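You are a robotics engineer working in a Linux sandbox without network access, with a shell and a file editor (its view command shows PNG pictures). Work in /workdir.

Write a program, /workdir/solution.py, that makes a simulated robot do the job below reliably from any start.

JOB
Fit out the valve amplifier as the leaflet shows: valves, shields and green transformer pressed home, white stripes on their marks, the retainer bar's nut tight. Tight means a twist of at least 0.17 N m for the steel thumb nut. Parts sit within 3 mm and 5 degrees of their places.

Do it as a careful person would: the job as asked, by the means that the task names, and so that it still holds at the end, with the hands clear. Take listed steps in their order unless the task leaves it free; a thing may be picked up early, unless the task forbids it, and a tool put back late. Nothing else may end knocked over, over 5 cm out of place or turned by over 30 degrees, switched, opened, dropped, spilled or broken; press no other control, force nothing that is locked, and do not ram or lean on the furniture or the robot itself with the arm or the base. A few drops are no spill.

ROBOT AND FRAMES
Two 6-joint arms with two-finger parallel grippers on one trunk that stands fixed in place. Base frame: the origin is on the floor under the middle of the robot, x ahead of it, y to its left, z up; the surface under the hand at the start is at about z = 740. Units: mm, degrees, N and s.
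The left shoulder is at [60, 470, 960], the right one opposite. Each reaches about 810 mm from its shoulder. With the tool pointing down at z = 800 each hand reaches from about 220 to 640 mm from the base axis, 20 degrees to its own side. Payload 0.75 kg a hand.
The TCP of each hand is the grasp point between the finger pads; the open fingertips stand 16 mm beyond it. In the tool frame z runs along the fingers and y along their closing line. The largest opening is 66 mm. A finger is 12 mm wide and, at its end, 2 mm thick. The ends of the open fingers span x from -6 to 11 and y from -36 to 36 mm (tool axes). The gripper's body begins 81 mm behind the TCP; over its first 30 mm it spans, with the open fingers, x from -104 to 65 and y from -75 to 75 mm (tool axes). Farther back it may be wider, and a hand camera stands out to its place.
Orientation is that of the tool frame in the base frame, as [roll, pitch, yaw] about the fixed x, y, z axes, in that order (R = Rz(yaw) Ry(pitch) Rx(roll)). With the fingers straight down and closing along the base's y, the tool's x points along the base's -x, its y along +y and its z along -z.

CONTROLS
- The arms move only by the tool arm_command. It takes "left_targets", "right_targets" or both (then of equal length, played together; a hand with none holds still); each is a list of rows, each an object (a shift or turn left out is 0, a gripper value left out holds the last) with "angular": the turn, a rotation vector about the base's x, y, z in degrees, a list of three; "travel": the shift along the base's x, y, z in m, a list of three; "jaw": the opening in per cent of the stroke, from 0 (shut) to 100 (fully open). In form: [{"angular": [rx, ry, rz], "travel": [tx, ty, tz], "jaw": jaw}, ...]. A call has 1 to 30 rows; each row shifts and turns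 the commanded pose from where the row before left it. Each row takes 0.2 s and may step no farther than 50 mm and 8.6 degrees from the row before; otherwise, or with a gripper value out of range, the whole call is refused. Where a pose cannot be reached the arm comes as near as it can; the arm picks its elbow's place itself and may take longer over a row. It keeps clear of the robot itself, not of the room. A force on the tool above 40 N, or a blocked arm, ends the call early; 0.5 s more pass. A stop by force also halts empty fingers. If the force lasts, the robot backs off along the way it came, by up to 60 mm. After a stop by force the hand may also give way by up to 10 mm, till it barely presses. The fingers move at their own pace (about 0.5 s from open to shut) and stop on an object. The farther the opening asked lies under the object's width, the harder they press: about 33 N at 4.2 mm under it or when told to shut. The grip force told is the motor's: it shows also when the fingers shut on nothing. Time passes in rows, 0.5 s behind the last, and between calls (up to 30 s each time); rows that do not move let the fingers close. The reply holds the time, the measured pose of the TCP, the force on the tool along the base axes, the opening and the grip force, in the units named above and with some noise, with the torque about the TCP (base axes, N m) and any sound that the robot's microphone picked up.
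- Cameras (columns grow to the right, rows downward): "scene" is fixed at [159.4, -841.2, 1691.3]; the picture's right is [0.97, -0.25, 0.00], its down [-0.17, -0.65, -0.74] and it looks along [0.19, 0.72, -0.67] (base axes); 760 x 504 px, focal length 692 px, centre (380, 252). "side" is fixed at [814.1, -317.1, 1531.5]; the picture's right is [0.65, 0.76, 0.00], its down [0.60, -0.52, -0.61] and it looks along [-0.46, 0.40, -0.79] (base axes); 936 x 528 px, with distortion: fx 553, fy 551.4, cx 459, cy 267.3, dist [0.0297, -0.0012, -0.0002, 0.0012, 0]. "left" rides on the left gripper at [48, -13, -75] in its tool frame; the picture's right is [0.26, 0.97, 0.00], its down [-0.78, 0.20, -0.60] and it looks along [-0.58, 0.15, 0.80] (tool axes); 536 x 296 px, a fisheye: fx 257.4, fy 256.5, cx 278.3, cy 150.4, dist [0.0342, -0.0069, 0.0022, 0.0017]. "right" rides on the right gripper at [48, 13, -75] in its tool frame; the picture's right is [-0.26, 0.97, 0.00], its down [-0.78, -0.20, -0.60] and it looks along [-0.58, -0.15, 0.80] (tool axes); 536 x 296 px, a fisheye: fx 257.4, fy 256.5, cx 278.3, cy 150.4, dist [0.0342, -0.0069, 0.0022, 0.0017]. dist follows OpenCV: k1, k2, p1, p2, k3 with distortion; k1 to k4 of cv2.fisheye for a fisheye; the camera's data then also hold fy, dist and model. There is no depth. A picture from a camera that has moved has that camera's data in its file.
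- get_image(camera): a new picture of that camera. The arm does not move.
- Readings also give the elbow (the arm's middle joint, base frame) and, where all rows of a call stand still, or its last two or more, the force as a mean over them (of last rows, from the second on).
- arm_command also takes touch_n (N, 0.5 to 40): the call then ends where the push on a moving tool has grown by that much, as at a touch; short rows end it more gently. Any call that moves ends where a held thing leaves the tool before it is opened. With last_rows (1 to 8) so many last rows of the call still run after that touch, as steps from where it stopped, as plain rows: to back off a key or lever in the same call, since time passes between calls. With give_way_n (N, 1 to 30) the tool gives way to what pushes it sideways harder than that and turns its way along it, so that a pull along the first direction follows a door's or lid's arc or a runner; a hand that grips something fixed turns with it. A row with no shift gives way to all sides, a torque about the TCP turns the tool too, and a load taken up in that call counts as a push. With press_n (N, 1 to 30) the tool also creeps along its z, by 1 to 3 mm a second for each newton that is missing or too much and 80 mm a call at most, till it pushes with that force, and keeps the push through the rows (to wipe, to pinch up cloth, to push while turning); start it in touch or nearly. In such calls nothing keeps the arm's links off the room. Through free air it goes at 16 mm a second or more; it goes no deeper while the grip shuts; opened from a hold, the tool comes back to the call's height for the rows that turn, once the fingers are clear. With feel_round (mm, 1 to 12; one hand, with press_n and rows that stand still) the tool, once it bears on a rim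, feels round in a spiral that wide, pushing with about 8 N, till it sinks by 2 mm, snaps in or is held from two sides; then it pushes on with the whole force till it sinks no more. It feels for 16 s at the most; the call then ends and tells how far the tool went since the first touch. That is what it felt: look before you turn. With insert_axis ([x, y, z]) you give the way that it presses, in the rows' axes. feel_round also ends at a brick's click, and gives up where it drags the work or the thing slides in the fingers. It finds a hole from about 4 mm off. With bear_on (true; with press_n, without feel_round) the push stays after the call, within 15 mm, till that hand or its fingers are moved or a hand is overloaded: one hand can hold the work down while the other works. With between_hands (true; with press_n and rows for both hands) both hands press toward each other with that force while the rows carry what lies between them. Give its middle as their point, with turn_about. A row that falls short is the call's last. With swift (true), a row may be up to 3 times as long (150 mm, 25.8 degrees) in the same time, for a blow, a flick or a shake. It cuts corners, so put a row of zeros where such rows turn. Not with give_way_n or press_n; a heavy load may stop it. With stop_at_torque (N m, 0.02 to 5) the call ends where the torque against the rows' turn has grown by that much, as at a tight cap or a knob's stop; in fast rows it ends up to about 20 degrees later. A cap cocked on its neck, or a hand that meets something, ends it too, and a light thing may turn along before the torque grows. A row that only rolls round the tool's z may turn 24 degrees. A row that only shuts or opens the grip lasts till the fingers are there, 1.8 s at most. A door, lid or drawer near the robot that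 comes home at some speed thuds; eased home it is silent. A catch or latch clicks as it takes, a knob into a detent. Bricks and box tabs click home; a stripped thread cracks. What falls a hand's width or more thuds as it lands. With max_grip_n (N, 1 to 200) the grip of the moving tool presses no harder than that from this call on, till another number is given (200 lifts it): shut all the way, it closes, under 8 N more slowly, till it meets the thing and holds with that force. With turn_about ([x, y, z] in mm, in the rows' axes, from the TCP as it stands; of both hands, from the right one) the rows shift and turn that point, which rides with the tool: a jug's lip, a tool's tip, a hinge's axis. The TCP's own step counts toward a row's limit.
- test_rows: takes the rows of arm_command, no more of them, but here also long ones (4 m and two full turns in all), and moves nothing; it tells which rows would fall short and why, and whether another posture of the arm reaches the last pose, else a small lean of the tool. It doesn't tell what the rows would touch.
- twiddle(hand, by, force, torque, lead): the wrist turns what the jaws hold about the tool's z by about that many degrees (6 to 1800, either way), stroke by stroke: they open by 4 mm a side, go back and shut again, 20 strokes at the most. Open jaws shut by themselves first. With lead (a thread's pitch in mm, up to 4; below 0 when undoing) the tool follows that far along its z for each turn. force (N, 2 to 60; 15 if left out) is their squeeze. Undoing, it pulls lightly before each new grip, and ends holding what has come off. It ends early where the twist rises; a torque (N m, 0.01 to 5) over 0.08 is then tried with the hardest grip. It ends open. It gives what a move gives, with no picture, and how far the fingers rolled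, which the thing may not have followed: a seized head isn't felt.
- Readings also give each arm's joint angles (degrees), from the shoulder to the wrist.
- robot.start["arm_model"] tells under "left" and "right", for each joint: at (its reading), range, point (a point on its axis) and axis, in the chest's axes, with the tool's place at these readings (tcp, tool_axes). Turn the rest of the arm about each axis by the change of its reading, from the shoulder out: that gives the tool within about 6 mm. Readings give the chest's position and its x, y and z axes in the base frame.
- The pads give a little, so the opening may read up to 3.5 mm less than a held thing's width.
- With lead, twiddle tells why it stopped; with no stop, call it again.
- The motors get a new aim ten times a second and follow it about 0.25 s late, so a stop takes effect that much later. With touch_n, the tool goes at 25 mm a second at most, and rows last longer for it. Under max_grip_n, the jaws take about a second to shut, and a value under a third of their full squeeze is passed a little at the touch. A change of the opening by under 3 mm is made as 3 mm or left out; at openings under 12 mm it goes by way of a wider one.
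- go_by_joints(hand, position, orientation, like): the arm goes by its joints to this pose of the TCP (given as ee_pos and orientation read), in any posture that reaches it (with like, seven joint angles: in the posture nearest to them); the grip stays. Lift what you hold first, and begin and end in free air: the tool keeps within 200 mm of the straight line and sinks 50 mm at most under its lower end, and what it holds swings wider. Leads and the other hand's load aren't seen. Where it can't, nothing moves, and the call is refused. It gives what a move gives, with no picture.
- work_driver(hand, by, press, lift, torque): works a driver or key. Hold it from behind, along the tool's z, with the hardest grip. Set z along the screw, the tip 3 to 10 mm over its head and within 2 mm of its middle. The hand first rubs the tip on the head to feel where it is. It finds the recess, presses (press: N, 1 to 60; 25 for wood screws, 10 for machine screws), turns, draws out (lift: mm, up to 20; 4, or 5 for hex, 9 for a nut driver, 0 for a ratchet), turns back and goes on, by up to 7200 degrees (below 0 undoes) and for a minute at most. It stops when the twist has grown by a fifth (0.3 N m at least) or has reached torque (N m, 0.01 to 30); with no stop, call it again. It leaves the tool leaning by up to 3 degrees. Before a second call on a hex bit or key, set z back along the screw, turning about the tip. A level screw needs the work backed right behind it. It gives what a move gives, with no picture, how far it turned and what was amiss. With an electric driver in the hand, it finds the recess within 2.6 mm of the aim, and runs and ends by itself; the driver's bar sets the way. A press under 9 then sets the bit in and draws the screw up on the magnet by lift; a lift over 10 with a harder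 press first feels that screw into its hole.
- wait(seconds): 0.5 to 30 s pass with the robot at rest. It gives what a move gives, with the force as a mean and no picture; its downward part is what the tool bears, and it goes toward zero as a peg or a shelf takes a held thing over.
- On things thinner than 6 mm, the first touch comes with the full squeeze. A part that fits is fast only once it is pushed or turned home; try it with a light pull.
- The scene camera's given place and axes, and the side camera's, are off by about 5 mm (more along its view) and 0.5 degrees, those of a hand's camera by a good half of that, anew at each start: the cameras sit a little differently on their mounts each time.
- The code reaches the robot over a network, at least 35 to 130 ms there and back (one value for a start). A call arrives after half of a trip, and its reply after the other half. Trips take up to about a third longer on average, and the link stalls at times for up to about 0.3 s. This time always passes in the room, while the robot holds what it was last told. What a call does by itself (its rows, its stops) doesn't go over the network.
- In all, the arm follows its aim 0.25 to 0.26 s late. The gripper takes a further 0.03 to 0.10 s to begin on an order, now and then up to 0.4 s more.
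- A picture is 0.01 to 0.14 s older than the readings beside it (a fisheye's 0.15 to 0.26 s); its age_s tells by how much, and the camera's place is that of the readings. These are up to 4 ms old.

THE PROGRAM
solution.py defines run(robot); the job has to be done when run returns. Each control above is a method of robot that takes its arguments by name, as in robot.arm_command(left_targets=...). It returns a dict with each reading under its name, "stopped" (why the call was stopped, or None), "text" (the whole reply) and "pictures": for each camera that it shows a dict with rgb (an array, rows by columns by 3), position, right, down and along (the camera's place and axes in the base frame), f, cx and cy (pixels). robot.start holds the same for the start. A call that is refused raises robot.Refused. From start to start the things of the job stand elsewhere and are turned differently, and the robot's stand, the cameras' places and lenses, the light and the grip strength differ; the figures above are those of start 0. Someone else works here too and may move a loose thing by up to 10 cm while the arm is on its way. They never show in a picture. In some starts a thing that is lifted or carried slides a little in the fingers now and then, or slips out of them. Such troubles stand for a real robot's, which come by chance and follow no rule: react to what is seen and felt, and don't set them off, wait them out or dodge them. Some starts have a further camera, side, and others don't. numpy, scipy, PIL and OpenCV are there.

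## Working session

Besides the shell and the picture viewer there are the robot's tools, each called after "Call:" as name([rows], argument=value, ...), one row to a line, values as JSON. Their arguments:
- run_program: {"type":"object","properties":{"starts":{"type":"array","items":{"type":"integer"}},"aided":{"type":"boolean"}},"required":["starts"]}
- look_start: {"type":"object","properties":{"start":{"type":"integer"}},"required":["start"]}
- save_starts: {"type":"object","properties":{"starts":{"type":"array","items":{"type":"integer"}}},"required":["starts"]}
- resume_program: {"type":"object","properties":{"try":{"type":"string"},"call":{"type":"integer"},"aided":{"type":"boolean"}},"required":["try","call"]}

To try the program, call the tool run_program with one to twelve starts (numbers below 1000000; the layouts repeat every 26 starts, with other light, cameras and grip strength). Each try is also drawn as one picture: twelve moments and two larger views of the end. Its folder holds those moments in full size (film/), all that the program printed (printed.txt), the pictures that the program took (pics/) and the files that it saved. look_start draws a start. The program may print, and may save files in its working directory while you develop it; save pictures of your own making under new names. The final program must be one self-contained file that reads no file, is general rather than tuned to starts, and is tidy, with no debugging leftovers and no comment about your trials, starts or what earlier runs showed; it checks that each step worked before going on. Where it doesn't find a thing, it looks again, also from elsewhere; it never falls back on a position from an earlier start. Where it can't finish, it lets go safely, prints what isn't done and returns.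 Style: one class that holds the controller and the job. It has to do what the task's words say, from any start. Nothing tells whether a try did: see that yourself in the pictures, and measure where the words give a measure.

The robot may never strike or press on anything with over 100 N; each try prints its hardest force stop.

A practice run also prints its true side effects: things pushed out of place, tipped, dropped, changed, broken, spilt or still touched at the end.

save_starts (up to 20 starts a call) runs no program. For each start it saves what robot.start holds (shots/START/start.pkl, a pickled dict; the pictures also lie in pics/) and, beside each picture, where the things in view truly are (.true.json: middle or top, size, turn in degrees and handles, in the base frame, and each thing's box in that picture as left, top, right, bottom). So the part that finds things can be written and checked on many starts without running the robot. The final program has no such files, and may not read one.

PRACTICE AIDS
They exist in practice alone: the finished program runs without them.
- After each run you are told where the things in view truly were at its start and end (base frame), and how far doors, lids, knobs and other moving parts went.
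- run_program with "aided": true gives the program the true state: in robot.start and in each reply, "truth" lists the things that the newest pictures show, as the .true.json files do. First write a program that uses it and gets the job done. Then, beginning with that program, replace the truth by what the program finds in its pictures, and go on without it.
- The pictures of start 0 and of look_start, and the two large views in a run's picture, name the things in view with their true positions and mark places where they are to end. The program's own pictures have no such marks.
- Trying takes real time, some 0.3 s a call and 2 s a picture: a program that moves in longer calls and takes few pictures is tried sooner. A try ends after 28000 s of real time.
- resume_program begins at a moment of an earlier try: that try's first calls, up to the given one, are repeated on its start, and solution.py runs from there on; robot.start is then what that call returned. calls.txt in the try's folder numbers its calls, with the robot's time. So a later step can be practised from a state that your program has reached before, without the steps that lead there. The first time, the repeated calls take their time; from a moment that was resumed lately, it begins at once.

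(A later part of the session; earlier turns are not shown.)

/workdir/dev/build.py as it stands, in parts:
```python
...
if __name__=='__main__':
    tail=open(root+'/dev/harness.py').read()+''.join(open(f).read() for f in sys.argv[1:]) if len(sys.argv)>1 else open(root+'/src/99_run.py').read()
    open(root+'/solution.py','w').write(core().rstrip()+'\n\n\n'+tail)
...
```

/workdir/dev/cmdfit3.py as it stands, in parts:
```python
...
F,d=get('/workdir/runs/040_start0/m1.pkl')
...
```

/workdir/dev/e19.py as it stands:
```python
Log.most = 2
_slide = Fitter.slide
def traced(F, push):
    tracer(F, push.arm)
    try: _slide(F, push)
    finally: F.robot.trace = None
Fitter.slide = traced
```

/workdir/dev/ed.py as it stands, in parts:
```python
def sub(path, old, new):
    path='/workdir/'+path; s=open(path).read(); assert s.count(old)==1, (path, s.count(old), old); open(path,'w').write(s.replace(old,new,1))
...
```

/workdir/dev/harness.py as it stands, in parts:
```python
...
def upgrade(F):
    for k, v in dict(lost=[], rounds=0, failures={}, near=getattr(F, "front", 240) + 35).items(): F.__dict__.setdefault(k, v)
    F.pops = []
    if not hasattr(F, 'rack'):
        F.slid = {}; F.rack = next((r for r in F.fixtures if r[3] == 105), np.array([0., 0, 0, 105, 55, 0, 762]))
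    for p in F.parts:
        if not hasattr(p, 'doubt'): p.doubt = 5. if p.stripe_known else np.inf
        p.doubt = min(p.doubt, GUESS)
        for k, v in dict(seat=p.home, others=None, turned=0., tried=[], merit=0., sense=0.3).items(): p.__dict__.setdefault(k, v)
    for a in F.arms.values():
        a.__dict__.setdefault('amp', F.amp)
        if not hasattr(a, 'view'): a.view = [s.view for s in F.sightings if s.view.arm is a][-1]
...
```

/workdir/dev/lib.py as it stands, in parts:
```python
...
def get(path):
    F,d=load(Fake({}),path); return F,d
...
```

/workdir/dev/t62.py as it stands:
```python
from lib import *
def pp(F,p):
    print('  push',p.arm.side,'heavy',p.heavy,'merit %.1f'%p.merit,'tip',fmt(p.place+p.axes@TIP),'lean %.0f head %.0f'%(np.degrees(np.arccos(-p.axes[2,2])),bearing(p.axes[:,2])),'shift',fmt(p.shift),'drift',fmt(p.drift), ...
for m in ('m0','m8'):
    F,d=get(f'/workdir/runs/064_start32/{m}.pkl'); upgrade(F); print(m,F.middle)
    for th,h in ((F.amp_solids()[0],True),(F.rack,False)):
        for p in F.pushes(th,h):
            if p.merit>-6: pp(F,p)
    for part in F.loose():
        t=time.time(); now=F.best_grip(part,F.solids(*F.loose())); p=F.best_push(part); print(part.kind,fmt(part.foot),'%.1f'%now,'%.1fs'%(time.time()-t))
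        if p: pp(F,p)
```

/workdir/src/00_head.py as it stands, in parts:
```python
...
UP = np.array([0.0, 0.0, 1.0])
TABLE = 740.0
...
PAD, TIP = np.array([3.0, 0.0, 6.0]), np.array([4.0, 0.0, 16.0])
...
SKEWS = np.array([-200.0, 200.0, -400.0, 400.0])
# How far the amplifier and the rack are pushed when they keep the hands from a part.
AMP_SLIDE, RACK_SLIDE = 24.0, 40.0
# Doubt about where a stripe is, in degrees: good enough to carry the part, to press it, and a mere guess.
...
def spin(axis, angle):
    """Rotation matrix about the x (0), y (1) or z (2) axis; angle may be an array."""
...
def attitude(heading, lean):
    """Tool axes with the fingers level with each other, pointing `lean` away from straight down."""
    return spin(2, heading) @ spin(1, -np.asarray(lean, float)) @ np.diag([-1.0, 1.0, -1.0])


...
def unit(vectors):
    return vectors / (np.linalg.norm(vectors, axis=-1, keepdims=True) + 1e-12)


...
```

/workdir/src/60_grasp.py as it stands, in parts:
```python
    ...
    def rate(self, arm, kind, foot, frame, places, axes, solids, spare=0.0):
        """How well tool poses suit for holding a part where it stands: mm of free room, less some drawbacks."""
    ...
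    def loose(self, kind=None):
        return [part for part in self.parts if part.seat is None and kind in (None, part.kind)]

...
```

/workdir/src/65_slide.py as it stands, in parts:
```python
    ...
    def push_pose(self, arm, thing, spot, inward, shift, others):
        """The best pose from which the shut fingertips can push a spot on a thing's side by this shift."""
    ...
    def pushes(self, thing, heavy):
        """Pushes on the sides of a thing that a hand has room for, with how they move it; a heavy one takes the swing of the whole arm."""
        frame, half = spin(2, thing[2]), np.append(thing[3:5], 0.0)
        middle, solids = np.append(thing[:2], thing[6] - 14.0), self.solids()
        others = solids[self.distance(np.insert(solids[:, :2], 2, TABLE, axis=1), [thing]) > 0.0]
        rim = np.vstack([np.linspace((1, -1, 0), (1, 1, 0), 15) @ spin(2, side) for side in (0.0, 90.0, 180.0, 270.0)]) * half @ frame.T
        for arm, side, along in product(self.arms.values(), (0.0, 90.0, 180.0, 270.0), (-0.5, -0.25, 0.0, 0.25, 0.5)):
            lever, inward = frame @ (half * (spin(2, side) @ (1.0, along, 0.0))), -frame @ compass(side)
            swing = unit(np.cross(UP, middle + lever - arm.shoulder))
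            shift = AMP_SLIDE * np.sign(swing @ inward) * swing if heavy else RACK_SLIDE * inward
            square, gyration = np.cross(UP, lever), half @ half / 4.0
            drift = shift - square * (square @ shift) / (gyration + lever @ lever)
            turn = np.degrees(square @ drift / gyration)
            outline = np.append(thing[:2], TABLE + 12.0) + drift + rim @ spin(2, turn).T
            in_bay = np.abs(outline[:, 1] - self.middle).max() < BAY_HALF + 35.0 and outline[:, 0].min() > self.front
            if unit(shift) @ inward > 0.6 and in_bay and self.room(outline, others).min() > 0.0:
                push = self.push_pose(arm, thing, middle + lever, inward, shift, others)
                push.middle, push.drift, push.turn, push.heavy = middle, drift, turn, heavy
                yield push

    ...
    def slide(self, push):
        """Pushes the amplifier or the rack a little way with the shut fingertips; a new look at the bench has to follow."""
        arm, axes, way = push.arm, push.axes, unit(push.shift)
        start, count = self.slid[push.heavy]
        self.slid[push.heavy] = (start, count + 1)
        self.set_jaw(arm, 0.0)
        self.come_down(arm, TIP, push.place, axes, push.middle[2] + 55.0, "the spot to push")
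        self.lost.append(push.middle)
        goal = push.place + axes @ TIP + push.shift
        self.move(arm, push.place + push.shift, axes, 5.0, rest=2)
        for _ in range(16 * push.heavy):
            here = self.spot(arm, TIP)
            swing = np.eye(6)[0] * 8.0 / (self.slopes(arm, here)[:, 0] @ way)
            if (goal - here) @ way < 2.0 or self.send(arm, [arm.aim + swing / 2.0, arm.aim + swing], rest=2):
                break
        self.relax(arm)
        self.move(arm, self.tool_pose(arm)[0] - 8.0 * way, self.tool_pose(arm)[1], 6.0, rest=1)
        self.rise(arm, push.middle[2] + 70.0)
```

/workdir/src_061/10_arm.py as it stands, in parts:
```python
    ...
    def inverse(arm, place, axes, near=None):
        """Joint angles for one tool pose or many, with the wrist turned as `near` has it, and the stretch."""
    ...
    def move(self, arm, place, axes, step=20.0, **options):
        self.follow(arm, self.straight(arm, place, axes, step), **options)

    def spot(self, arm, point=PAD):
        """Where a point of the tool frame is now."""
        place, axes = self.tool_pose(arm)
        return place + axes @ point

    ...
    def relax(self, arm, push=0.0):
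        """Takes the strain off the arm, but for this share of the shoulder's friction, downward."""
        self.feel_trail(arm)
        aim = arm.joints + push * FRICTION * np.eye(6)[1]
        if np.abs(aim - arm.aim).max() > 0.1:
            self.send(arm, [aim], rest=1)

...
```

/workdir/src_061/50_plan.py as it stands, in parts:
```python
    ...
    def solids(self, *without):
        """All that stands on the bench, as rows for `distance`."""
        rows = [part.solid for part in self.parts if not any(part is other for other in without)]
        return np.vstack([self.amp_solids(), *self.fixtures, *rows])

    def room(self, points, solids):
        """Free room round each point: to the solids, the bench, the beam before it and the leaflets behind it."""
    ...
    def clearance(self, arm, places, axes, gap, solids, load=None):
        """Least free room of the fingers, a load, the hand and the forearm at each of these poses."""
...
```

View /tmp/m.png

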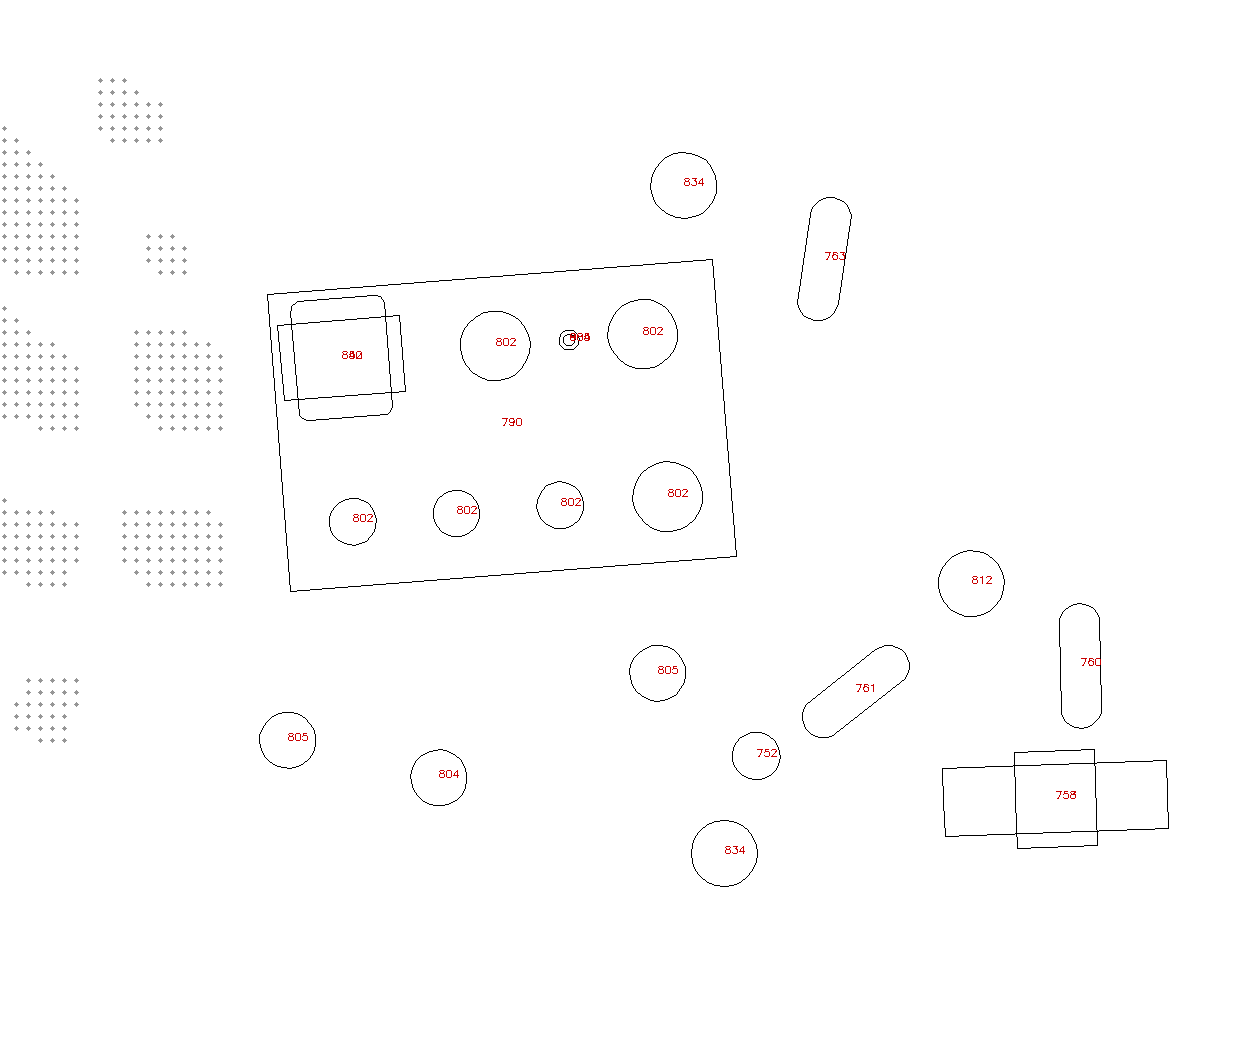

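```bash
cd /workdir; cat src/05_init.py; cd dev; export PYTHONPATH=$PYTHONPATH:.; python3 - <<'E'
from ed import *
sub('dev/harness.py',"""F.slid = {}; F.rack = next((r for r in F.fixtures if r[3] == 105), np.array([0., 0, 0, 105, 55, 0, 762]))""",
"""F.slid = {}; F.rack = next((r for r in F.fixtures if r[3] == 105), np.array([0., 0, 0, 105, 55, 0, 762]))
    if not any(r is F.rack for r in F.fixtures): F.fixtures.append(F.rack)
    F.__dict__.setdefault('drag', AMP_DRAG)""")
sub('src/00_head.py',"""# How far the amplifier and the rack are pushed when they keep the hands from a part.
AMP_SLIDE, RACK_SLIDE = 24.0, 40.0""","""# How far the amplifier and the rack are pushed when they keep the hands from a part;
# the least force that slides the amplifier, and the most torque that the waist gives (N mm).
AMP_SLIDE, RACK_SLIDE, AMP_DRAG, WAIST_TORQUE = 30.0, 40.0, 31.0, 15500.0""")
sub('src/65_slide.py',"(-0.5, -0.25, 0.0, 0.25, 0.5)):","np.linspace(-0.6, 0.6, 7)):")
sub('src/65_slide.py',"half @ half / 4.0","half @ half * 0.7")
sub('src/65_slide.py',"""            if unit(shift) @ inward > 0.6 and in_bay and self.room(outline, others).min() > 0.0:
                push = self.push_pose(arm, thing, middle + lever, inward, shift, others)
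                push.middle, push.drift, push.turn, push.heavy = middle, drift, turn, heavy""",
"""            strength = WAIST_TORQUE * np.sqrt(1.0 + (square @ swing) ** 2 / gyration) / np.hypot(*(middle + lever - arm.shoulder)[:2])
            if strength > self.drag * heavy and unit(shift) @ inward > 0.6 and in_bay and self.room(outline, others).min() > 0.0:
                push = self.push_pose(arm, thing, middle + lever, inward, shift, others)
                push.middle, push.drift, push.turn, push.heavy, push.strength = middle, drift, turn, heavy, strength""")
E
python3 t62.py
```

```text
    def __init__(self, robot):
        self.robot = robot
        self.arms = {side: self.make_arm(side) for side in SIDES}
        self.body, self.outlines = self.body_cloud(), {}
        self.amp, self.sightings = None, []
        self.middle, self.front, self.near, self.back = 0.0, 240.0, 330.0, 700.0
        self.rack, self.slid = np.array([0.0, 0.0, 0.0, 105.0, 55.0, 0.0, TABLE + 22.0]), {}
        self.parts, self.fixtures, self.field = [], [self.rack], np.full(FIELD_SIZE, 99.0, np.float32)
        self.lost, self.rounds, self.pops, self.failures = [], 0, [], {}
        self.take_readings(robot.start)

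m0 45.32588246155902
  push left heavy True merit -4.3 tip [567.1,26.5,776.] lean 45 head -10 shift [19.4,22.9,-0.] drift [6.8,18.4,0.] turn 6.6
  push left heavy True merit -2.5 tip [532.7,269.9,776.] lean 35 head 6 shift [-12.1,-27.5,0.] drift [-6.8,-27.7,0.] turn 2.7
  push left heavy True merit 2.0 tip [517.4,274.7,776.] lean 30 head -10 shift [-15.8,-34.6,0.] drift [-5.2,-26.7,0.] turn 3.7
  push left heavy True merit 4.8 tip [502.6,273.5,776.] lean 20 head -25 shift [-15.4,-32.5,0.] drift [-3.9,-25.2,0.] turn 4.7
  push left heavy True merit 2.3 tip [487.7,272.3,776.] lean 10 head -26 shift [-15.5,-31.4,0.] drift [-2.9,-23.2,0.] turn 5.5
  push left heavy True merit 0.6 tip [473.3,265.2,776.] lean 10 head 3 shift [-14.2,-27.6,0.] drift [-2.2,-21.,0.] turn 6.1
  push left heavy True merit 5.3 tip [433.9,209.2,776.] lean 25 head -34 shift [22.3,33.2,-0.] drift [8.6,14.4,0.] turn -7.6
  push left heavy True merit 5.3 tip [435.7,186.9,776.] lean 25 head -36 shift [22.9,31.6,-0.] drift [12.7,14.4,0.] turn -7.3
  push left heavy True merit 5.3 tip [437.4,164.6,776.] lean 25 head -38 shift [23.9,30.8,-0.] drift [16.6,15.1,0.] turn -6.5
  push left heavy True merit 5.3 tip [439.2,142.4,776.] lean 25 head -40 shift [24.3,29.2,-0.] drift [19.7,16.5,0.] turn -5.0
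  push right heavy True merit 5.0 tip [492.9,20.5,776.] lean 30 head 34 shift [-29.6,25.4,0.] drift [-8.7,15.1,0.] turn -7.0
  push left heavy False merit 1.6 tip [413.7,-15.9,748.] lean 20 head -53 shift [44.5,-6.7,0.] drift [36.6,-11.9,0.] turn -3.4
  push left heavy False merit -0.7 tip [418.,-27.7,748.] lean 30 head -54 shift [40.5,-6.1,0.] drift [38.,-10.1,0.] turn -2.4
  push left heavy False merit -4.6 tip [416.4,-38.6,748.] lean 25 head -69 shift [39.6,-6.,0.] drift [39.,-8.1,0.] turn -1.2
  push left heavy False merit -5.4 tip [391.,-45.9,748.] lean 35 head -25 shift [65.3,-9.9,0.] drift [39.6,-6.,0.] turn 0.0
  push right heavy False merit 1.0 tip [413.7,-15.9,748.] lean 10 head 36 shift [42.5,-6.4,0.] drift [36.6,-11.9,0.] turn -3.4
  push right heavy False merit -2.1 tip [418.,-27.7,748.] lean 10 head 35 shift [39.6,-6.,0.] drift [38.,-10.1,0.] turn -2.4
  push right heavy False merit -2.9 tip [391.,-45.9,748.] lean 45 head 34 shift [66.2,-10.,0.] drift [39.6,-6.,0.] turn 0.0
bar [340.9,-127.6,750.3] 10.0 0.0s
green [448.4,-85.5,751.3] 10.5 0.8s
large [313.4,38.2,739.6] 11.0 1.2s
large [647.6,58.5,739.6] -9.1 1.6s
  push right heavy True merit 4.5 tip [492.9,20.5,776.] lean 30 head 34 shift [-29.6,25.4,0.] drift [-8.7,15.1,0.] turn -7.0
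shield [403.6,71.4,739.3] 11.5 0.9s
shield [351.3,180.7,738.8] 11.5 0.9s
shield [370.1,256.4,739.4] 11.5 0.8s
small [379.3,-140.4,749.] 6.7 0.2s
small [583.6,-8.1,752.4] -23.5 1.5s
small [377.2,-5.6,750.8] 7.0 0.3s
nut [362.2,22.1,738.8] 10.0 0.3s
m8 45.32588246155902
  push left heavy True merit -3.4 tip [532.7,269.9,776.] lean 20 head -24 shift [-12.1,-27.5,0.] drift [-6.8,-27.7,0.] turn 2.7
  push left heavy True merit 0.8 tip [517.9,268.7,776.] lean 30 head -25 shift [-12.9,-28.2,0.] drift [-5.2,-26.7,0.] turn 3.7
  push left heavy True merit 4.8 tip [502.6,273.5,776.] lean 20 head -25 shift [-15.4,-32.5,0.] drift [-3.9,-25.2,0.] turn 4.7
  push left heavy True merit 2.3 tip [487.7,272.3,776.] lean 10 head -26 shift [-15.5,-31.4,0.] drift [-2.9,-23.2,0.] turn 5.5
  push left heavy True merit 0.6 tip [473.3,265.2,776.] lean 10 head 3 shift [-14.2,-27.6,0.] drift [-2.2,-21.,0.] turn 6.1
  push left heavy True merit 5.3 tip [433.9,209.2,776.] lean 25 head -34 shift [22.3,33.2,-0.] drift [8.6,14.4,0.] turn -7.6
  push left heavy True merit 5.3 tip [435.7,186.9,776.] lean 25 head -36 shift [22.9,31.6,-0.] drift [12.7,14.4,0.] turn -7.3
  push left heavy True merit 5.3 tip [437.4,164.6,776.] lean 30 head -38 shift [24.5,31.6,-0.] drift [16.6,15.1,0.] turn -6.5
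  push left heavy True merit 5.0 tip [433.2,141.9,776.] lean 25 head -40 shift [30.,36.2,-0.] drift [19.7,16.5,0.] turn -5.0
  push right heavy True merit 5.3 tip [492.9,20.5,776.] lean 30 head 49 shift [-30.4,26.,0.] drift [-8.7,15.1,0.] turn -7.0
  push left heavy False merit 4.1 tip [401.9,-14.1,748.] lean 30 head -23 shift [59.3,-9.,0.] drift [36.6,-11.9,0.] turn -3.4
  push left heavy False merit 4.1 tip [400.2,-25.,748.] lean 30 head -24 shift [59.3,-9.,0.] drift [38.,-10.1,0.] turn -2.4
  push left heavy False merit 4.5 tip [410.4,-37.7,748.] lean 25 head -39 shift [46.5,-7.,0.] drift [39.,-8.1,0.] turn -1.2
  push left heavy False merit 5.0 tip [408.8,-48.6,748.] lean 30 head -40 shift [47.5,-7.2,0.] drift [39.6,-6.,0.] turn 0.0
  push left heavy False merit -4.8 tip [473.6,5.4,748.] lean 30 head -19 shift [-6.1,-40.5,0.] drift [3.6,-31.5,0.] turn 8.6
  push right heavy False merit 5.3 tip [413.7,-15.9,748.] lean 25 head 51 shift [45.5,-6.9,0.] drift [36.6,-11.9,0.] turn -3.4
  push right heavy False merit 5.3 tip [412.1,-26.8,748.] lean 25 head 50 shift [45.5,-6.9,0.] drift [38.,-10.1,0.] turn -2.4
  push right heavy False merit 5.3 tip [410.4,-37.7,748.] lean 25 head 50 shift [45.5,-6.9,0.] drift [39.,-8.1,0.] turn -1.2
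  push right heavy False merit 5.3 tip [408.8,-48.6,748.] lean 25 head 49 shift [45.5,-6.9,0.] drift [39.6,-6.,0.] turn 0.0
  push right heavy False merit 2.5 tip [658.6,-108.5,748.] lean 40 head 33 shift [-43.5,6.6,0.] drift [-38.,10.1,0.] turn -2.4
  push right heavy False merit 1.8 tip [660.3,-97.7,748.] lean 40 head 34 shift [-43.5,6.6,0.] drift [-39.,8.1,0.] turn -1.2
  push right heavy False merit 1.1 tip [661.9,-86.8,748.] lean 40 head 34 shift [-44.5,6.7,0.] drift [-39.6,6.,0.] turn 0.0
  push right heavy False merit 0.3 tip [663.6,-75.9,748.] lean 40 head 35 shift [-44.5,6.7,0.] drift [-39.7,3.8,0.] turn 1.2
  push right heavy False merit -3.9 tip [665.2,-65.,748.] lean 45 head 36 shift [-43.5,6.6,0.] drift [-39.3,1.6,0.] turn 2.4
  push right heavy False merit -5.2 tip [660.9,-53.3,748.] lean 45 head 36 shift [-39.6,6.,0.] drift [-38.5,-0.6,0.] turn 3.4
  push right heavy False merit -2.1 tip [581.,13.4,748.] lean 40 head 56 shift [-6.6,-43.5,0.] drift [-11.5,-33.8,0.] turn -6.6
  push right heavy False merit 1.4 tip [560.2,16.6,748.] lean 40 head 58 shift [-6.6,-43.5,0.] drift [-9.2,-37.7,0.] turn -3.6
  push right heavy False merit 3.4 tip [539.4,19.7,748.] lean 35 head 44 shift [-7.8,-51.4,0.] drift [-6.,-39.6,0.] turn -0.0
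  push right heavy False merit 3.6 tip [518.7,22.8,748.] lean 35 head 60 shift [-7.8,-51.4,0.] drift [-2.3,-38.8,0.] turn 3.6
  push right heavy False merit 2.1 tip [497.9,26.,748.] lean 40 head 62 shift [-6.6,-43.5,0.] drift [1.,-35.7,0.] turn 6.6
  push right heavy False merit 2.6 tip [476.3,23.2,748.] lean 30 head 79 shift [-7.3,-48.5,0.] drift [3.6,-31.5,0.] turn 8.6
bar [340.9,-127.6,750.3] 10.0 0.0s
large [645.7,59.2,739.9] -19.2 3.7s
shield [403.6,71.4,739.3] 11.5 1.0s
shield [351.3,180.7,738.8] 11.5 1.0s
shield [370.1,256.4,739.4] 11.5 1.0s
small [583.6,-8.1,752.4] -23.5 3.5s
  push right heavy False merit -3.1 tip [539.4,19.7,748.] lean 35 head 44 shift [-7.8,-51.4,0.] drift [-6.,-39.6,0.] turn -0.0
nut [362.2,22.1,738.8] 10.0 0.3s
```

```bash
cd /workdir/dev; export PYTHONPATH=$PYTHONPATH:.; python3 - <<'E'
from ed import *
sub('src/05_init.py',"self.rack, self.slid = np.array([0.0, 0.0, 0.0, 105.0, 55.0, 0.0, TABLE + 22.0]), {}","self.rack, self.slid, self.drag = np.array([0.0, 0.0, 0.0, 105.0, 55.0, 0.0, TABLE + 22.0]), {}, AMP_DRAG")
sub('src/65_slide.py',"""        self.relax(arm)
        self.move(""","""        if push.heavy and (goal - self.spot(arm, TIP)) @ way > AMP_SLIDE / 2:
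            self.drag = push.strength + 0.5
        self.relax(arm)
        self.move(""")
E
sed -i 's/Log.most = 2/Log.most = 1/' e19.py; python3 build.py e18.py e19.py
```

```text
(no output)
```

Call:
resume_program(try="064_start32", call=67, aided=true)

```text
start 32: the program ran to its end; ended at 124 s after 27 calls; force stops 0; side effects: none; picture: runs/066_start32/film.png
truly, at the start (base frame, mm): valve amplifier middle [526.0, 155.0, 822.0], turned -85.0 degrees; retainer bar middle [341.0, -123.0, 756.0], turned -88.0 degrees; large valve middle [647.0, 65.0, 787.0], turned 175.0 degrees; large valve middle [313.0, 41.0, 787.0], turned -3.0 degrees; small valve middle [611.0, -5.0, 750.0], turned 80.0 degrees; small valve middle [406.0, -135.0, 750.0], turned 92.0 degrees; small valve middle [394.0, -23.0, 751.0], turned 39.0 degrees; green transformer middle [449.0, -80.0, 781.0], turned -73.0 degrees; valve shield middle [368.0, 260.0, 773.0], turned 15.0 degrees; valve shield middle [349.0, 184.0, 773.0], turned 149.0 degrees; valve shield middle [403.0, 75.0, 773.0], turned 41.0 degrees; steel thumb nut middle [362.0, 26.0, 747.0], turned 74.0 degrees; orange block middle [460.0, 313.0, 765.0], turned -94.0 degrees; teal block middle [460.0, 387.0, 777.0], turned -98.0 degrees; short cream block middle [380.0, 313.0, 752.0], turned -90.0 degrees; tall brown block middle [540.0, 387.0, 790.0], turned -97.0 degrees
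truly, at the end (base frame, mm): valve amplifier middle [526.0, 155.0, 822.0], turned -85.0 degrees; retainer bar middle [341.0, -123.0, 756.0], turned -88.0 degrees; large valve middle [647.0, 65.0, 787.0], turned 175.0 degrees; large valve middle [313.0, 41.0, 787.0], turned -3.0 degrees; small valve middle [611.0, -5.0, 750.0], turned 80.0 degrees; small valve middle [406.0, -135.0, 750.0], turned 92.0 degrees; small valve middle [394.0, -23.0, 751.0], turned 39.0 degrees; green transformer middle [449.0, -80.0, 781.0], turned -73.0 degrees; valve shield middle [368.0, 260.0, 773.0], turned 15.0 degrees; valve shield middle [349.0, 184.0, 773.0], turned 149.0 degrees; valve shield middle [403.0, 75.0, 773.0], turned 41.0 degrees; steel thumb nut middle [362.0, 26.0, 747.0], turned 74.0 degrees; teal block middle [460.0, 387.0, 777.0], turned -98.0 degrees; short cream block middle [380.0, 387.0, 752.0], turned -97.0 degrees; tall brown block middle [540.0, 387.0, 790.0], turned -97.0 degrees; short cream block middle [380.0, 313.0, 752.0], turned -90.0 degrees
 0.8 Tz -0.12 Tt 0.17 gap 0.0 25.5  
  .        #82 t107.6 pad [478.83  29.39 789.29] lean 30.4 roll -1.5 head 32.8 F [ 12.4 -20.5   6.4] tq 3.6 0.7 Tz -0.21 Tt 0.20 gap 0.0 25.8  
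  .        #83 t109.0 pad [478.85  29.5  789.4 ] lean 30.5 roll -1.6 head 32.8 F [ 10.6 -27.7   6.3] tq 4.0 0.2 Tz -0.08 Tt 0.17 gap 0.0 25.8  
  .        #84 t110.3 pad [478.84  29.58 789.49] lean 30.5 roll -1.8 head 33.3 F [ 20.7 -17.8   7.2] tq 3.7 1.5 Tz -0.17 Tt -0.07 gap 0.0 25.6  
   STOPPED 85 stopped in row 3 (right hand): the arm was blocked (hand on something outside); the comman
  .        #85 t111.4 pad [479.56  28.16 788.53] lean 30.5 roll -2.1 head 33.2 F [0.7 2.8 3. ] tq 1.3 0.8 Tz -0.10 Tt 0.04 gap 0.0 25.7 stopped in row 3 (right hand): the arm was blocked (hand on something outside); the commanded pose is now the measured one stops so far: 1
  .        #86 t112.5 pad [479.65  28.17 788.61] lean 30.5 roll -2.0 head 33.2 F [-0.5 -0.3 -1.3] tq -0.6 -0.3 Tz 0.04 Tt -0.00 gap 0.0 25.8  stops so far: 1
  .        #87 t113.7 pad [484.61  23.77 787.93] lean 30.3 roll -1.7 head 33.2 F [12.9 17.  -4.3] tq -3.0 0.9 Tz -0.12 Tt 0.00 gap 0.0 25.6  stops so far: 1
  .        #88 t115.4 pad [484.5   22.76 834.6 ] lean 29.8 roll -1.7 head 33.0 F [-2.9 -2.4 -8.3] tq -4.1 -2.4 Tz 0.08 Tt -0.03 gap 0.0 26.0  stops so far: 1
  #89 slide(22) ==== right heavy True merit 4.5 tip [493.,21.,776.] shift [-29.6,25.4,0.] drift [-8.7,15.1,0.] turn -7.0 true [([526.0, 155.0, 822.0], -85.0), ([526.0, 155.0, 822.0], -85.0)]
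  #89 advance(22) state vaam:822/-85
Traceback (most recent call last):
  File "solution.py", line 2612, in run
    F.work()
    ~~~~~~^^
  File "solution.py", line 2289, in work
    self.advance(*step)
    ~~~~~~~~~~~~^^^^^^^
  File "solution.py", line 2494, in g
    n = getattr(self.robot, 'n', 0); st = before(self, *a, **k) if before else None
                                          ~~~~~~^^^^^^^^^^^^^^^
  File "solution.py", line 2552, in pre
    if sum(F.failures.values()) > Log.cap or Log.k >= Log.most: raise RuntimeError('cap')
                                                                ^^^^^^^^^^^^^^^^^^^^^^^^^
RuntimeError: cap
dump m1 call 89 t 115.4
END {} left [('large', (74.0, 41.0)), ('green', (80.0, -41.0)), ('small', (26.0, -41.0)), ('small', (-78.0, -41.0)), ('small', (-26.0, -41.0)), ('large', (0.0, 41.0)), ('shield', (26.0, -41.0)), ('shield', (-78.0, -41.0)), ('shield', (-26.0, -41.0)), ('bar', (37.0, 41.0)), ('nut', (37.0, 41.0))] real 46 cpu 4
```

```bash
cd /workdir/dev; export PYTHONPATH=$PYTHONPATH:.; cat ../src/50_plan.py; cat > t64.py <<'E'
from lib import *
F,d=get('/workdir/runs/064_start32/m0.pkl'); upgrade(F)
part=max(F.loose('large'),key=lambda p:p.foot[0]); so=F.solids(part); arm=F.arms['left']
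H,L=[a.ravel() for a in np.meshgrid(np.arange(-80,10,2.5),np.arange(25,80,2.5))]
for h in (74,80):
  for depth in (6,10):
    for across,roll in ((0,0),(8,0),(-8,0),(0,8),(0,-8),(0,15),(0,-15),(0,22),(0,-22)):
        axes=spin(2,H)@spin(0,float(roll))@attitude(0.,L)
        places=part.foot+h*UP-axes@(PAD[0],across,depth)
        m=F.rate(arm,'large',part.foot,part.frame,places,axes,so,abs(across)*.5+2*abs(roll)/15)
        i=m.argmax(); st=F.inverse(arm,places[i],axes[i])[1]
        print(h,depth,across,roll,'merit %.1f head %.1f lean %.1f stretch %.0f room %.1f'%(m[i],H[i],L[i],st,F.clearance(arm,places[i],axes[i],46.,so)))
E
python3 t64.py
```

```text
    # ---------------------------------------------------------------- keeping clear

    @staticmethod
    def finger_cloud(gap):
        """Points on the outline of both fingers in the tool frame."""
        points = []
        for z in (16, 11, 5, -2, -10, -19, -28, -37, -46, -56, -66):
            x0, x1, y0, y1 = (np.interp(-z, -FINGER_SECTIONS[:, 0], column) for column in FINGER_SECTIONS.T[1:])
            points += [(x, gap / 2 + y, z) for x in np.linspace(x0, x1, int((x1 - x0) / 11) + 2) for y in (y0, y1)]
        return np.vstack([points, np.array(points) * (1, -1, 1)])

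    @staticmethod
    def body_cloud():
        """Points on the faces of the hand's body in the tool frame."""
        points = []
        for low, high in zip(HAND_BOXES[:, ::2], HAND_BOXES[:, 1::2]):
            grid = np.stack(np.meshgrid(*(np.linspace(a, b, int((b - a) / 21) + 2) for a, b in zip(low, high))), -1).reshape(-1, 3)
            points.append(grid[np.any((grid == low) | (grid == high), axis=1)])
        return np.vstack(points)

    def solids(self, *without):
        """All that stands on the bench, as rows for `distance`."""
        rows = [part.solid for part in self.parts if not any(part is other for other in without)]
        return np.vstack([self.amp_solids(), *self.fixtures, *rows])

    def room(self, points, solids):
        """Free room round each point: to the solids, the bench, the beam before it and the leaflets behind it."""
        behind = (self.back + 0.4 * (points[..., 2] - TABLE) - points[..., 0]) / 1.08
        beam = np.maximum(points[..., 0] - BEAM_FRONT, points[..., 2] - BEAM_TOP)
        room = np.minimum(np.minimum(points[..., 2] - TABLE + 6.0, np.minimum(behind, beam)), np.minimum(self.beside(points), 40.0))
        low = points[..., 2] < solids[:, 6].max() + 40.0
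        if low.any():
            spots = points[low]
            gaps = np.maximum(np.maximum(spots[:, :2].min(0) - solids[:, :2], solids[:, :2] - spots[:, :2].max(0)), 0.0)
            near = np.linalg.norm(gaps, axis=1) - np.hypot(solids[:, 3], solids[:, 4]) - solids[:, 5] < 40.0
            room[low] = np.minimum(room[low], self.distance(spots, solids[near]))
        return room

    def clearance(self, arm, places, axes, gap, solids, load=None):
        """Least free room of the fingers, a load, the hand and the forearm at each of these poses."""
        fingers = self.finger_cloud(gap)
        cloud = np.vstack([fingers, np.zeros((0, 3)) if load is None else load, self.body])
        margins = np.where(np.arange(len(cloud)) < len(cloud) - len(self.body), 0.0, 6.0)
        room = self.room((places[..., None, :] + cloud @ np.swapaxes(axes, -1, -2)).astype(np.float32), solids) - margins
        wrist = places - axes[..., 2] * HAND
        forearm = wrist[..., None, :] + unit(arm.shoulder + 330.0 * UP - wrist)[..., None, :] * np.array([[20.0], [50.0], [85.0]])
        return np.minimum(np.minimum(room.min(-1), self.room(forearm - 32.0 * UP, solids).min(-1) - 15.0), self.post_room(places, axes) - 4.0)

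    def post_room(self, places, axes):
        """From the hand's body to the post, which is thin enough to pass between the points of its cloud."""
        points = (self.on_amp(*POST, POST_TOP - 4.0) - np.arange(0.0, 100.0, 16.0)[:, None] * UP - places[..., None, :]) @ axes
        outside = np.maximum(HAND_BOXES[:, ::2] - points[..., None, :], points[..., None, :] - HAND_BOXES[:, 1::2])
        return np.min(np.linalg.norm(np.maximum(outside, 0.0), axis=-1) + np.minimum(outside.max(-1), 0.0), axis=(-1, -2)) - 5.0

    def path_clearance(self, arm, path):
        """Clearance along a path of joint angles, with what the hand holds."""
        path = np.array([arm.joints, *path])
        fine = [a + (b - a) * share for a, b in zip(path, path[1:]) for share in (0.34, 0.67, 1.0)]
        places, axes = (np.array(column) for column in zip(*(self.tool_pose(arm, joints) for joints in [path[0], *fine])))
        return self.clearance(arm, places, axes, arm.gap, self.solids(arm.holds), arm.holds and arm.holds.cloud)

    def raised(self, arm, joints, height, stretch=580.0):
        """The same attitude with the tool no lower than this, drawn toward the shoulder as far as the reach asks."""
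        place, axes = self.tool_pose(arm, joints)
        place = place + UP * max(height - place[2], 0.0)
        stretch = max(stretch, self.inverse(arm, *self.tool_pose(arm, joints))[1] + 0.5)
        while self.inverse(arm, place, axes)[1] > stretch:
            place = place + 2.0 * unit((arm.shoulder - place) * (1, 1, 0))
        return place, axes

    def travel(self, arm, goal, rest=0):
        """Goes to these joint angles by the lowest way that keeps clear."""
        for other in self.arms.values():
            if other is not arm and -other.sign * self.tool_pose(other)[0][1] < 400.0:
                self.retire(other)
        best = (-np.inf, None)
        for height in (0.0, 860.0, 900.0, 935.0, 970.0, 1010.0, 1050.0):
            rise = self.straight(arm, *self.raised(arm, arm.joints, height), 30.0)
            fall = self.straight(arm, *self.raised(arm, goal, height), 30.0, goal)[::-1] + [goal]
            path = rise + self.swing(arm, fall[0], rise[-1]) + fall[1:]
            path = [joints for before, joints in zip([arm.joints] + path, path) if np.abs(joints - before).max() > 1e-3] or [goal]
            room = self.path_clearance(arm, path)
            steps = np.arange(len(room))
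            wanted = np.minimum(np.minimum(room[0] - 1.0 + 0.6 * steps, room[-1] - 1.0 + 0.6 * steps[::-1]), 16.0)
            best = max(best, (np.min(room - wanted), path), key=lambda entry: entry[0])
            if best[0] >= 0.0:
                break
        if best[0] < -10.0:
            raise Trouble(f"the {arm.side} arm finds no free way")
        self.follow(arm, best[1], rest=rest)

    def retire(self, arm):
        self.move(arm, *self.raised(arm, arm.joints, 1000.0), 35.0)
        self.park(arm)
74 6 0 0 merit -4.8 head -15.0 lean 42.5 stretch 591 room -1.9
74 6 8 0 merit -2.5 head -17.5 lean 40.0 stretch 598 room 2.1
74 6 -8 0 merit -4.3 head -55.0 lean 42.5 stretch 594 room -0.5
74 6 0 8 merit -5.7 head -17.5 lean 42.5 stretch 596 room -0.5
74 6 0 -8 merit -7.5 head -52.5 lean 52.5 stretch 573 room -6.4
74 6 0 15 merit -6.5 head -17.5 lean 50.0 stretch 585 room -2.5
74 6 0 -15 merit -7.6 head -55.0 lean 47.5 stretch 595 room -1.5
74 6 0 22 merit -8.9 head -20.0 lean 52.5 stretch 581 room -4.7
74 6 0 -22 merit -10.6 head -52.5 lean 50.0 stretch 592 room -4.3
74 10 0 0 merit -5.3 head -15.0 lean 40.0 stretch 595 room -1.6
74 10 8 0 merit -3.8 head -20.0 lean 42.5 stretch 586 room -1.8
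74 10 -8 0 merit -4.0 head -52.5 lean 42.5 stretch 589 room -1.5
74 10 0 8 merit -6.6 head -20.0 lean 42.5 stretch 591 room -2.8
74 10 0 -8 merit -7.6 head -52.5 lean 45.0 stretch 588 room -4.3
74 10 0 15 merit -6.8 head -20.0 lean 42.5 stretch 598 room -0.5
74 10 0 -15 merit -8.6 head -52.5 lean 45.0 stretch 595 room -2.8
74 10 0 22 merit -7.7 head -22.5 lean 52.5 stretch 574 room -5.0
74 10 0 -22 merit -8.9 head -50.0 lean 52.5 stretch 578 room -5.3
80 6 0 0 merit -4.7 head -15.0 lean 42.5 stretch 591 room -1.9
80 6 8 0 merit -2.1 head -17.5 lean 40.0 stretch 598 room 2.3
80 6 -8 0 merit -3.3 head -52.5 lean 45.0 stretch 585 room -1.5
80 6 0 8 merit -5.5 head -17.5 lean 42.5 stretch 596 room -0.4
80 6 0 -8 merit -7.4 head -10.0 lean 42.5 stretch 586 room -4.8
80 6 0 15 merit -6.6 head -17.5 lean 45.0 stretch 597 room -0.3
80 6 0 -15 merit -8.4 head -55.0 lean 52.5 stretch 583 room -4.7
80 6 0 22 merit -8.5 head -20.0 lean 47.5 stretch 593 room -2.2
80 6 0 -22 merit -10.6 head -52.5 lean 55.0 stretch 580 room -6.6
80 10 0 0 merit -4.4 head -15.0 lean 40.0 stretch 595 room -0.7
80 10 8 0 merit -2.3 head -17.5 lean 40.0 stretch 596 room 1.5
80 10 -8 0 merit -3.9 head -52.5 lean 42.5 stretch 589 room -1.5
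80 10 0 8 merit -5.5 head -17.5 lean 42.5 stretch 594 room -1.0
80 10 0 -8 merit -6.3 head -55.0 lean 42.5 stretch 598 room -1.0
80 10 0 15 merit -5.6 head -20.0 lean 45.0 stretch 591 room -1.0
80 10 0 -15 merit -7.4 head -52.5 lean 45.0 stretch 595 room -1.8
80 10 0 22 merit -8.2 head -22.5 lean 47.5 stretch 586 room -3.6
80 10 0 -22 merit -9.9 head -50.0 lean 55.0 stretch 572 room -7.4
```

```bash
cd /workdir/dev; export PYTHONPATH=$PYTHONPATH:.; cat t45.py; sed -n '/#162 next_move/,/#208 next_move/p' ../runs/064_start58/printed.txt | cut -c1-200; python3 t45.py 064_start58 163 200 | cut -c1-200
```

```text
from lib import *
import re
run=sys.argv[1]; a,b=int(sys.argv[2]),int(sys.argv[3])
D=[(n,int(c)) for n,c in re.findall(r'dump (\S+) call (\d+)',open(f'/workdir/runs/{run}/printed.txt').read())]
name=next(n for n,c in D if c>=b); F,d=get(f'/workdir/runs/{run}/{name}.pkl')
for n,name,kw,r in d['log']:
    if n>b or n<a or name!='arm_command': continue
    side='left' if 'left_targets' in kw else 'right'; arm=F.arms[side]; F.take_readings(r); rows=kw[side+'_targets']
    P,A=F.tool_pose(arm)
    print(n,side[0],'%2d'%len(rows),'cmd',fmt(sum(np.array(x['travel'])*1000 for x in rows)),fmt(sum(np.array(x.get('angular',[0,0,0])) for x in rows)),'pad',fmt(P+A@PAD),'j',fmt(arm.joints),'F',fmt(r[side+'_force']),'mean',r.get(side+'_mean force'),'T',fmt(r[side+'_torque'],2),'tq/k',fmt(tq_of(F,arm)/STIFFNESS,2),'gap',arm.gap,(r['stopped'] or '')[:60],*[l[:200] for l in r['text'].split('\n') if 'heard' in l or 'short' in l or 'posture' in l])
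  #162 next_move(0) ==== large (74.0, 41.0): large at [648.,58.,740.] left merit -6.7 lean 45 head -19 h 74 aside [328.,-25.,740.] t 262
  #165 confirm(0) v32 score 0.86 moved [0.4,0.2,0.4] z 740.0 tilt [-0.4,-0.5]
  #168 touch_down(1) [-0.4,0.9,-3.2]
  #178 touch_down(8) [2.4,-1.6,-0.1]
  #184 settle(5) MISS [1.,-0.5,3.3]
  #185 confirm(0) v33 score 0.87 moved [1.9,0.1,-1.4] z 738.6 tilt [-0.5,-0.]
  #185 read_stripe(0) doubt 45.0 dir -3.6 true (85.0, 0)
   STOPPED 189 stopped in row 5 (left hand): the force on the tool passed its limit at 40 N (the readings
  advance raised: the left arm was stopped: stopped in row 5 (left hand): the force on the tool passed its limit at 40 N (the readings are from after the stop); the commanded pose is now the measured 
large valve: the left arm was stopped: stopped in row 5 (left hand): the force on the tool passed its limit at 40 N (the readings are from after the stop); the commanded pose is now the measured one
  #191 inspect(1) v34 share 0.62/0.72 change [-0.1,-0.7,-0.2,0.9,-0.] gap 31.2
dump m3 call 191 t 315.2
   STOPPED 192 stopped in row 2 (left hand): the force on the tool passed its limit at 40 N (the readings
  advance raised: the left arm was stopped: stopped in row 2 (left hand): the force on the tool passed its limit at 40 N (the readings are from after the stop); the commanded pose is now the measured 
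green transformer: the left arm was stopped: stopped in row 2 (left hand): the force on the tool passed its limit at 40 N (the readings are from after the stop); the commanded pose is now the measured
  #194 inspect(1) v0 share 0.57/0.58 change [0.,-1.,-0.5,0.7,-0.] gap 31.2
dump m4 call 194 t 318.1
  #197 inspect(1) v0 share 0.53/0.61 change [-0.,0.6,-0.6,0.6,-0.] gap 31.2
  #201 touch_down(3) [-0.,-0.3,8.3]
  #204 advance(10) state vaam:822/-88
dump m5 call 204 t 337.6
  #204 lookout(0) green right score 1.02
  #208 confirm(0) v0 score 0.89 moved [-1.5,1.9,0.9] z 751.9 tilt [-0.1,0.5]
  #208 read_stripe(0) doubt 0.9 dir -165.1 true (-163.0, 0)
  #208 next_move(0) ==== green (80.0, -41.0): green at [447.,-85.,752.] left merit 9.8 lean 35 head -38 h 54 aside None t 350
195 l 30 cmd [-283.2,27.3,164.7] [-0.8,37.3,-122.6] pad [363.,89.3,1016.6] j [37.8,37.4,47.,35.3,111.4,-93.1] F [11.9,-9.2,-0.1] mean None T [0.,-0.23,0.16] tq/k [0.07,-1.29,-0.05,0.26,0.29,-0.14] gap
196 l 13 cmd [-26.2,1.7,-201.4] [-12.8,6.8,-19.4] pad [329.4,95.6,832.1] j [38.,47.5,69.3,38.1,94.2,-133.7] F [4.2,-3.8,3.5] mean [4.23, -3.52, 3.68] T [0.03,0.29,-0.09] tq/k [-0.12,0.57,0.24,-0.16,-0
198 l  4 cmd [-2.1,-0.3,-14.1] [0.2,0.1,0.1] pad [327.4,97.1,818.4] j [38.,48.6,70.2,38.1,92.7,-134.8] F [0.9,-0.6,4.] mean [2.96, -2.09, 3.58] T [0.04,0.25,-0.05] tq/k [-0.,0.72,0.16,-0.14,-0.3,-0.1]
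199 l  3 cmd [0.6,-1.3,-6.4] [0.,0.,0.6] pad [327.1,96.9,810.9] j [38.,49.5,70.1,38.2,92.2,-134.7] F [-2.5,3.2,4.8] mean [-3.67, 3.52, 4.29] T [0.16,0.18,-0.24] tq/k [0.11,0.88,0.07,0.22,-0.39,0.01] g
200 l  3 cmd [0.8,-0.7,-6.4] [0.2,-0.1,0.5] pad [328.1,95.1,811.] j [37.9,49.5,70.1,38.6,91.8,-134.6] F [-1.9,2.7,10.1] mean [-3.11, 3.74, 10.18] T [0.28,0.19,-0.27] tq/k [0.1,1.93,0.31,0.37,-0.46,-0.
```

```bash
cd /workdir/dev; export PYTHONPATH=$PYTHONPATH:.; sed -n '/#73 next_move/,/#83 next_move/p' ../runs/064_start6/printed.txt | cut -c1-200;  python3 t45.py 064_start6 73 85 | cut -c1-200; sed -n '/#69 next_move/,/#78 next_move/p' ../runs/064_start32/printed.txt | cut -c1-200; python3 t45.py 064_start32 69 80 | cut -c1-200
```

```text
  #73 next_move(0) ==== large (74.0, 41.0): large at [647.,58.,740.] left merit -5.7 lean 45 head -18 h 74 aside [408.,25.,740.] t 134
  #76 confirm(0) v2 score 0.88 moved [1.3,0.7,-0.5] z 739.9 tilt [-0.4,-0.2]
  #81 touch_down(2) [1.3,-0.4,2.9]
  #82 lower(5) False [2.,-0.7,20.5]
  advance raised: the fingers met something over a large valve
large valve: the fingers met something over a large valve
dump m1 call 83 t 163.3
  #83 lookout(0) large left score -7.98
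  #83 next_move(0) ==== large (74.0, 41.0): large at [312.,39.,740.] left merit 6.6 lean 40 head 3 h 74 aside None t 163
84 l  1 cmd [0.,0.,0.] [0.,0.,0.] pad [649.6,58.4,917.] j [37.6,55.6,38.1,-19.6,46.1,29.7] F [6.5,-5.6,-3.2] mean [6.61, -5.76, -3.59] T [-0.05,-0.11,0.] tq/k [-0.11,-1.,-0.11,0.05,0.14,-0.02] gap 57.
85 l 13 cmd [-337.9,-84.8,-50.1] [4.3,34.7,18.7] pad [313.1,-18.9,873.] j [66.2,40.5,64.3,-12.8,72.3,75.1] F [10.1,-21.,-2.1] mean [9.62, -20.57, -2.35] T [-0.24,-0.14,-0.15] tq/k [0.1,-1.33,0.24,0.11
  #69 next_move(0) ==== large (74.0, 41.0): large at [648.,58.,740.] left merit -5.6 lean 55 head -57 h 59 aside [338.,105.,740.] t 116
  #74 confirm(0) v1 score 0.84 moved [-1.8,0.7,0.3] z 739.9 tilt [-0.1,0.1]
  settle raised: the left hand is held up by something
  advance raised: the left hand is held up by something
large valve: the left hand is held up by something
dump m1 call 78 t 147.2
  #78 lookout(0) large left score -7.98
  #78 next_move(0) ==== large (74.0, 41.0): large at [311.,36.,740.] left merit 6.6 lean 40 head 4 h 74 aside None t 147
79 l  1 cmd [0.,0.,0.] [0.,0.,0.] pad [649.7,59.7,955.5] j [26.9,48.2,50.5,45.1,35.6,-54.] F [3.5,0.5,-3.8] mean [3.58, -1.47, -3.57] T [-0.09,-0.04,0.06] tq/k [0.48,-0.91,-0.15,-0.12,0.11,-0.09] gap 
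80 l 18 cmd [-353.6,-93.,-72.7] [38.7,43.6,47.6] pad [296.5,-25.5,894.4] j [68.2,39.8,61.3,-13.,76.8,77.] F [9.,-22.2,-1.4] mean [9.33, -21.65, -1.17] T [-0.3,0.02,-0.05] tq/k [0.01,-1.42,0.21,-0.2,0.
```

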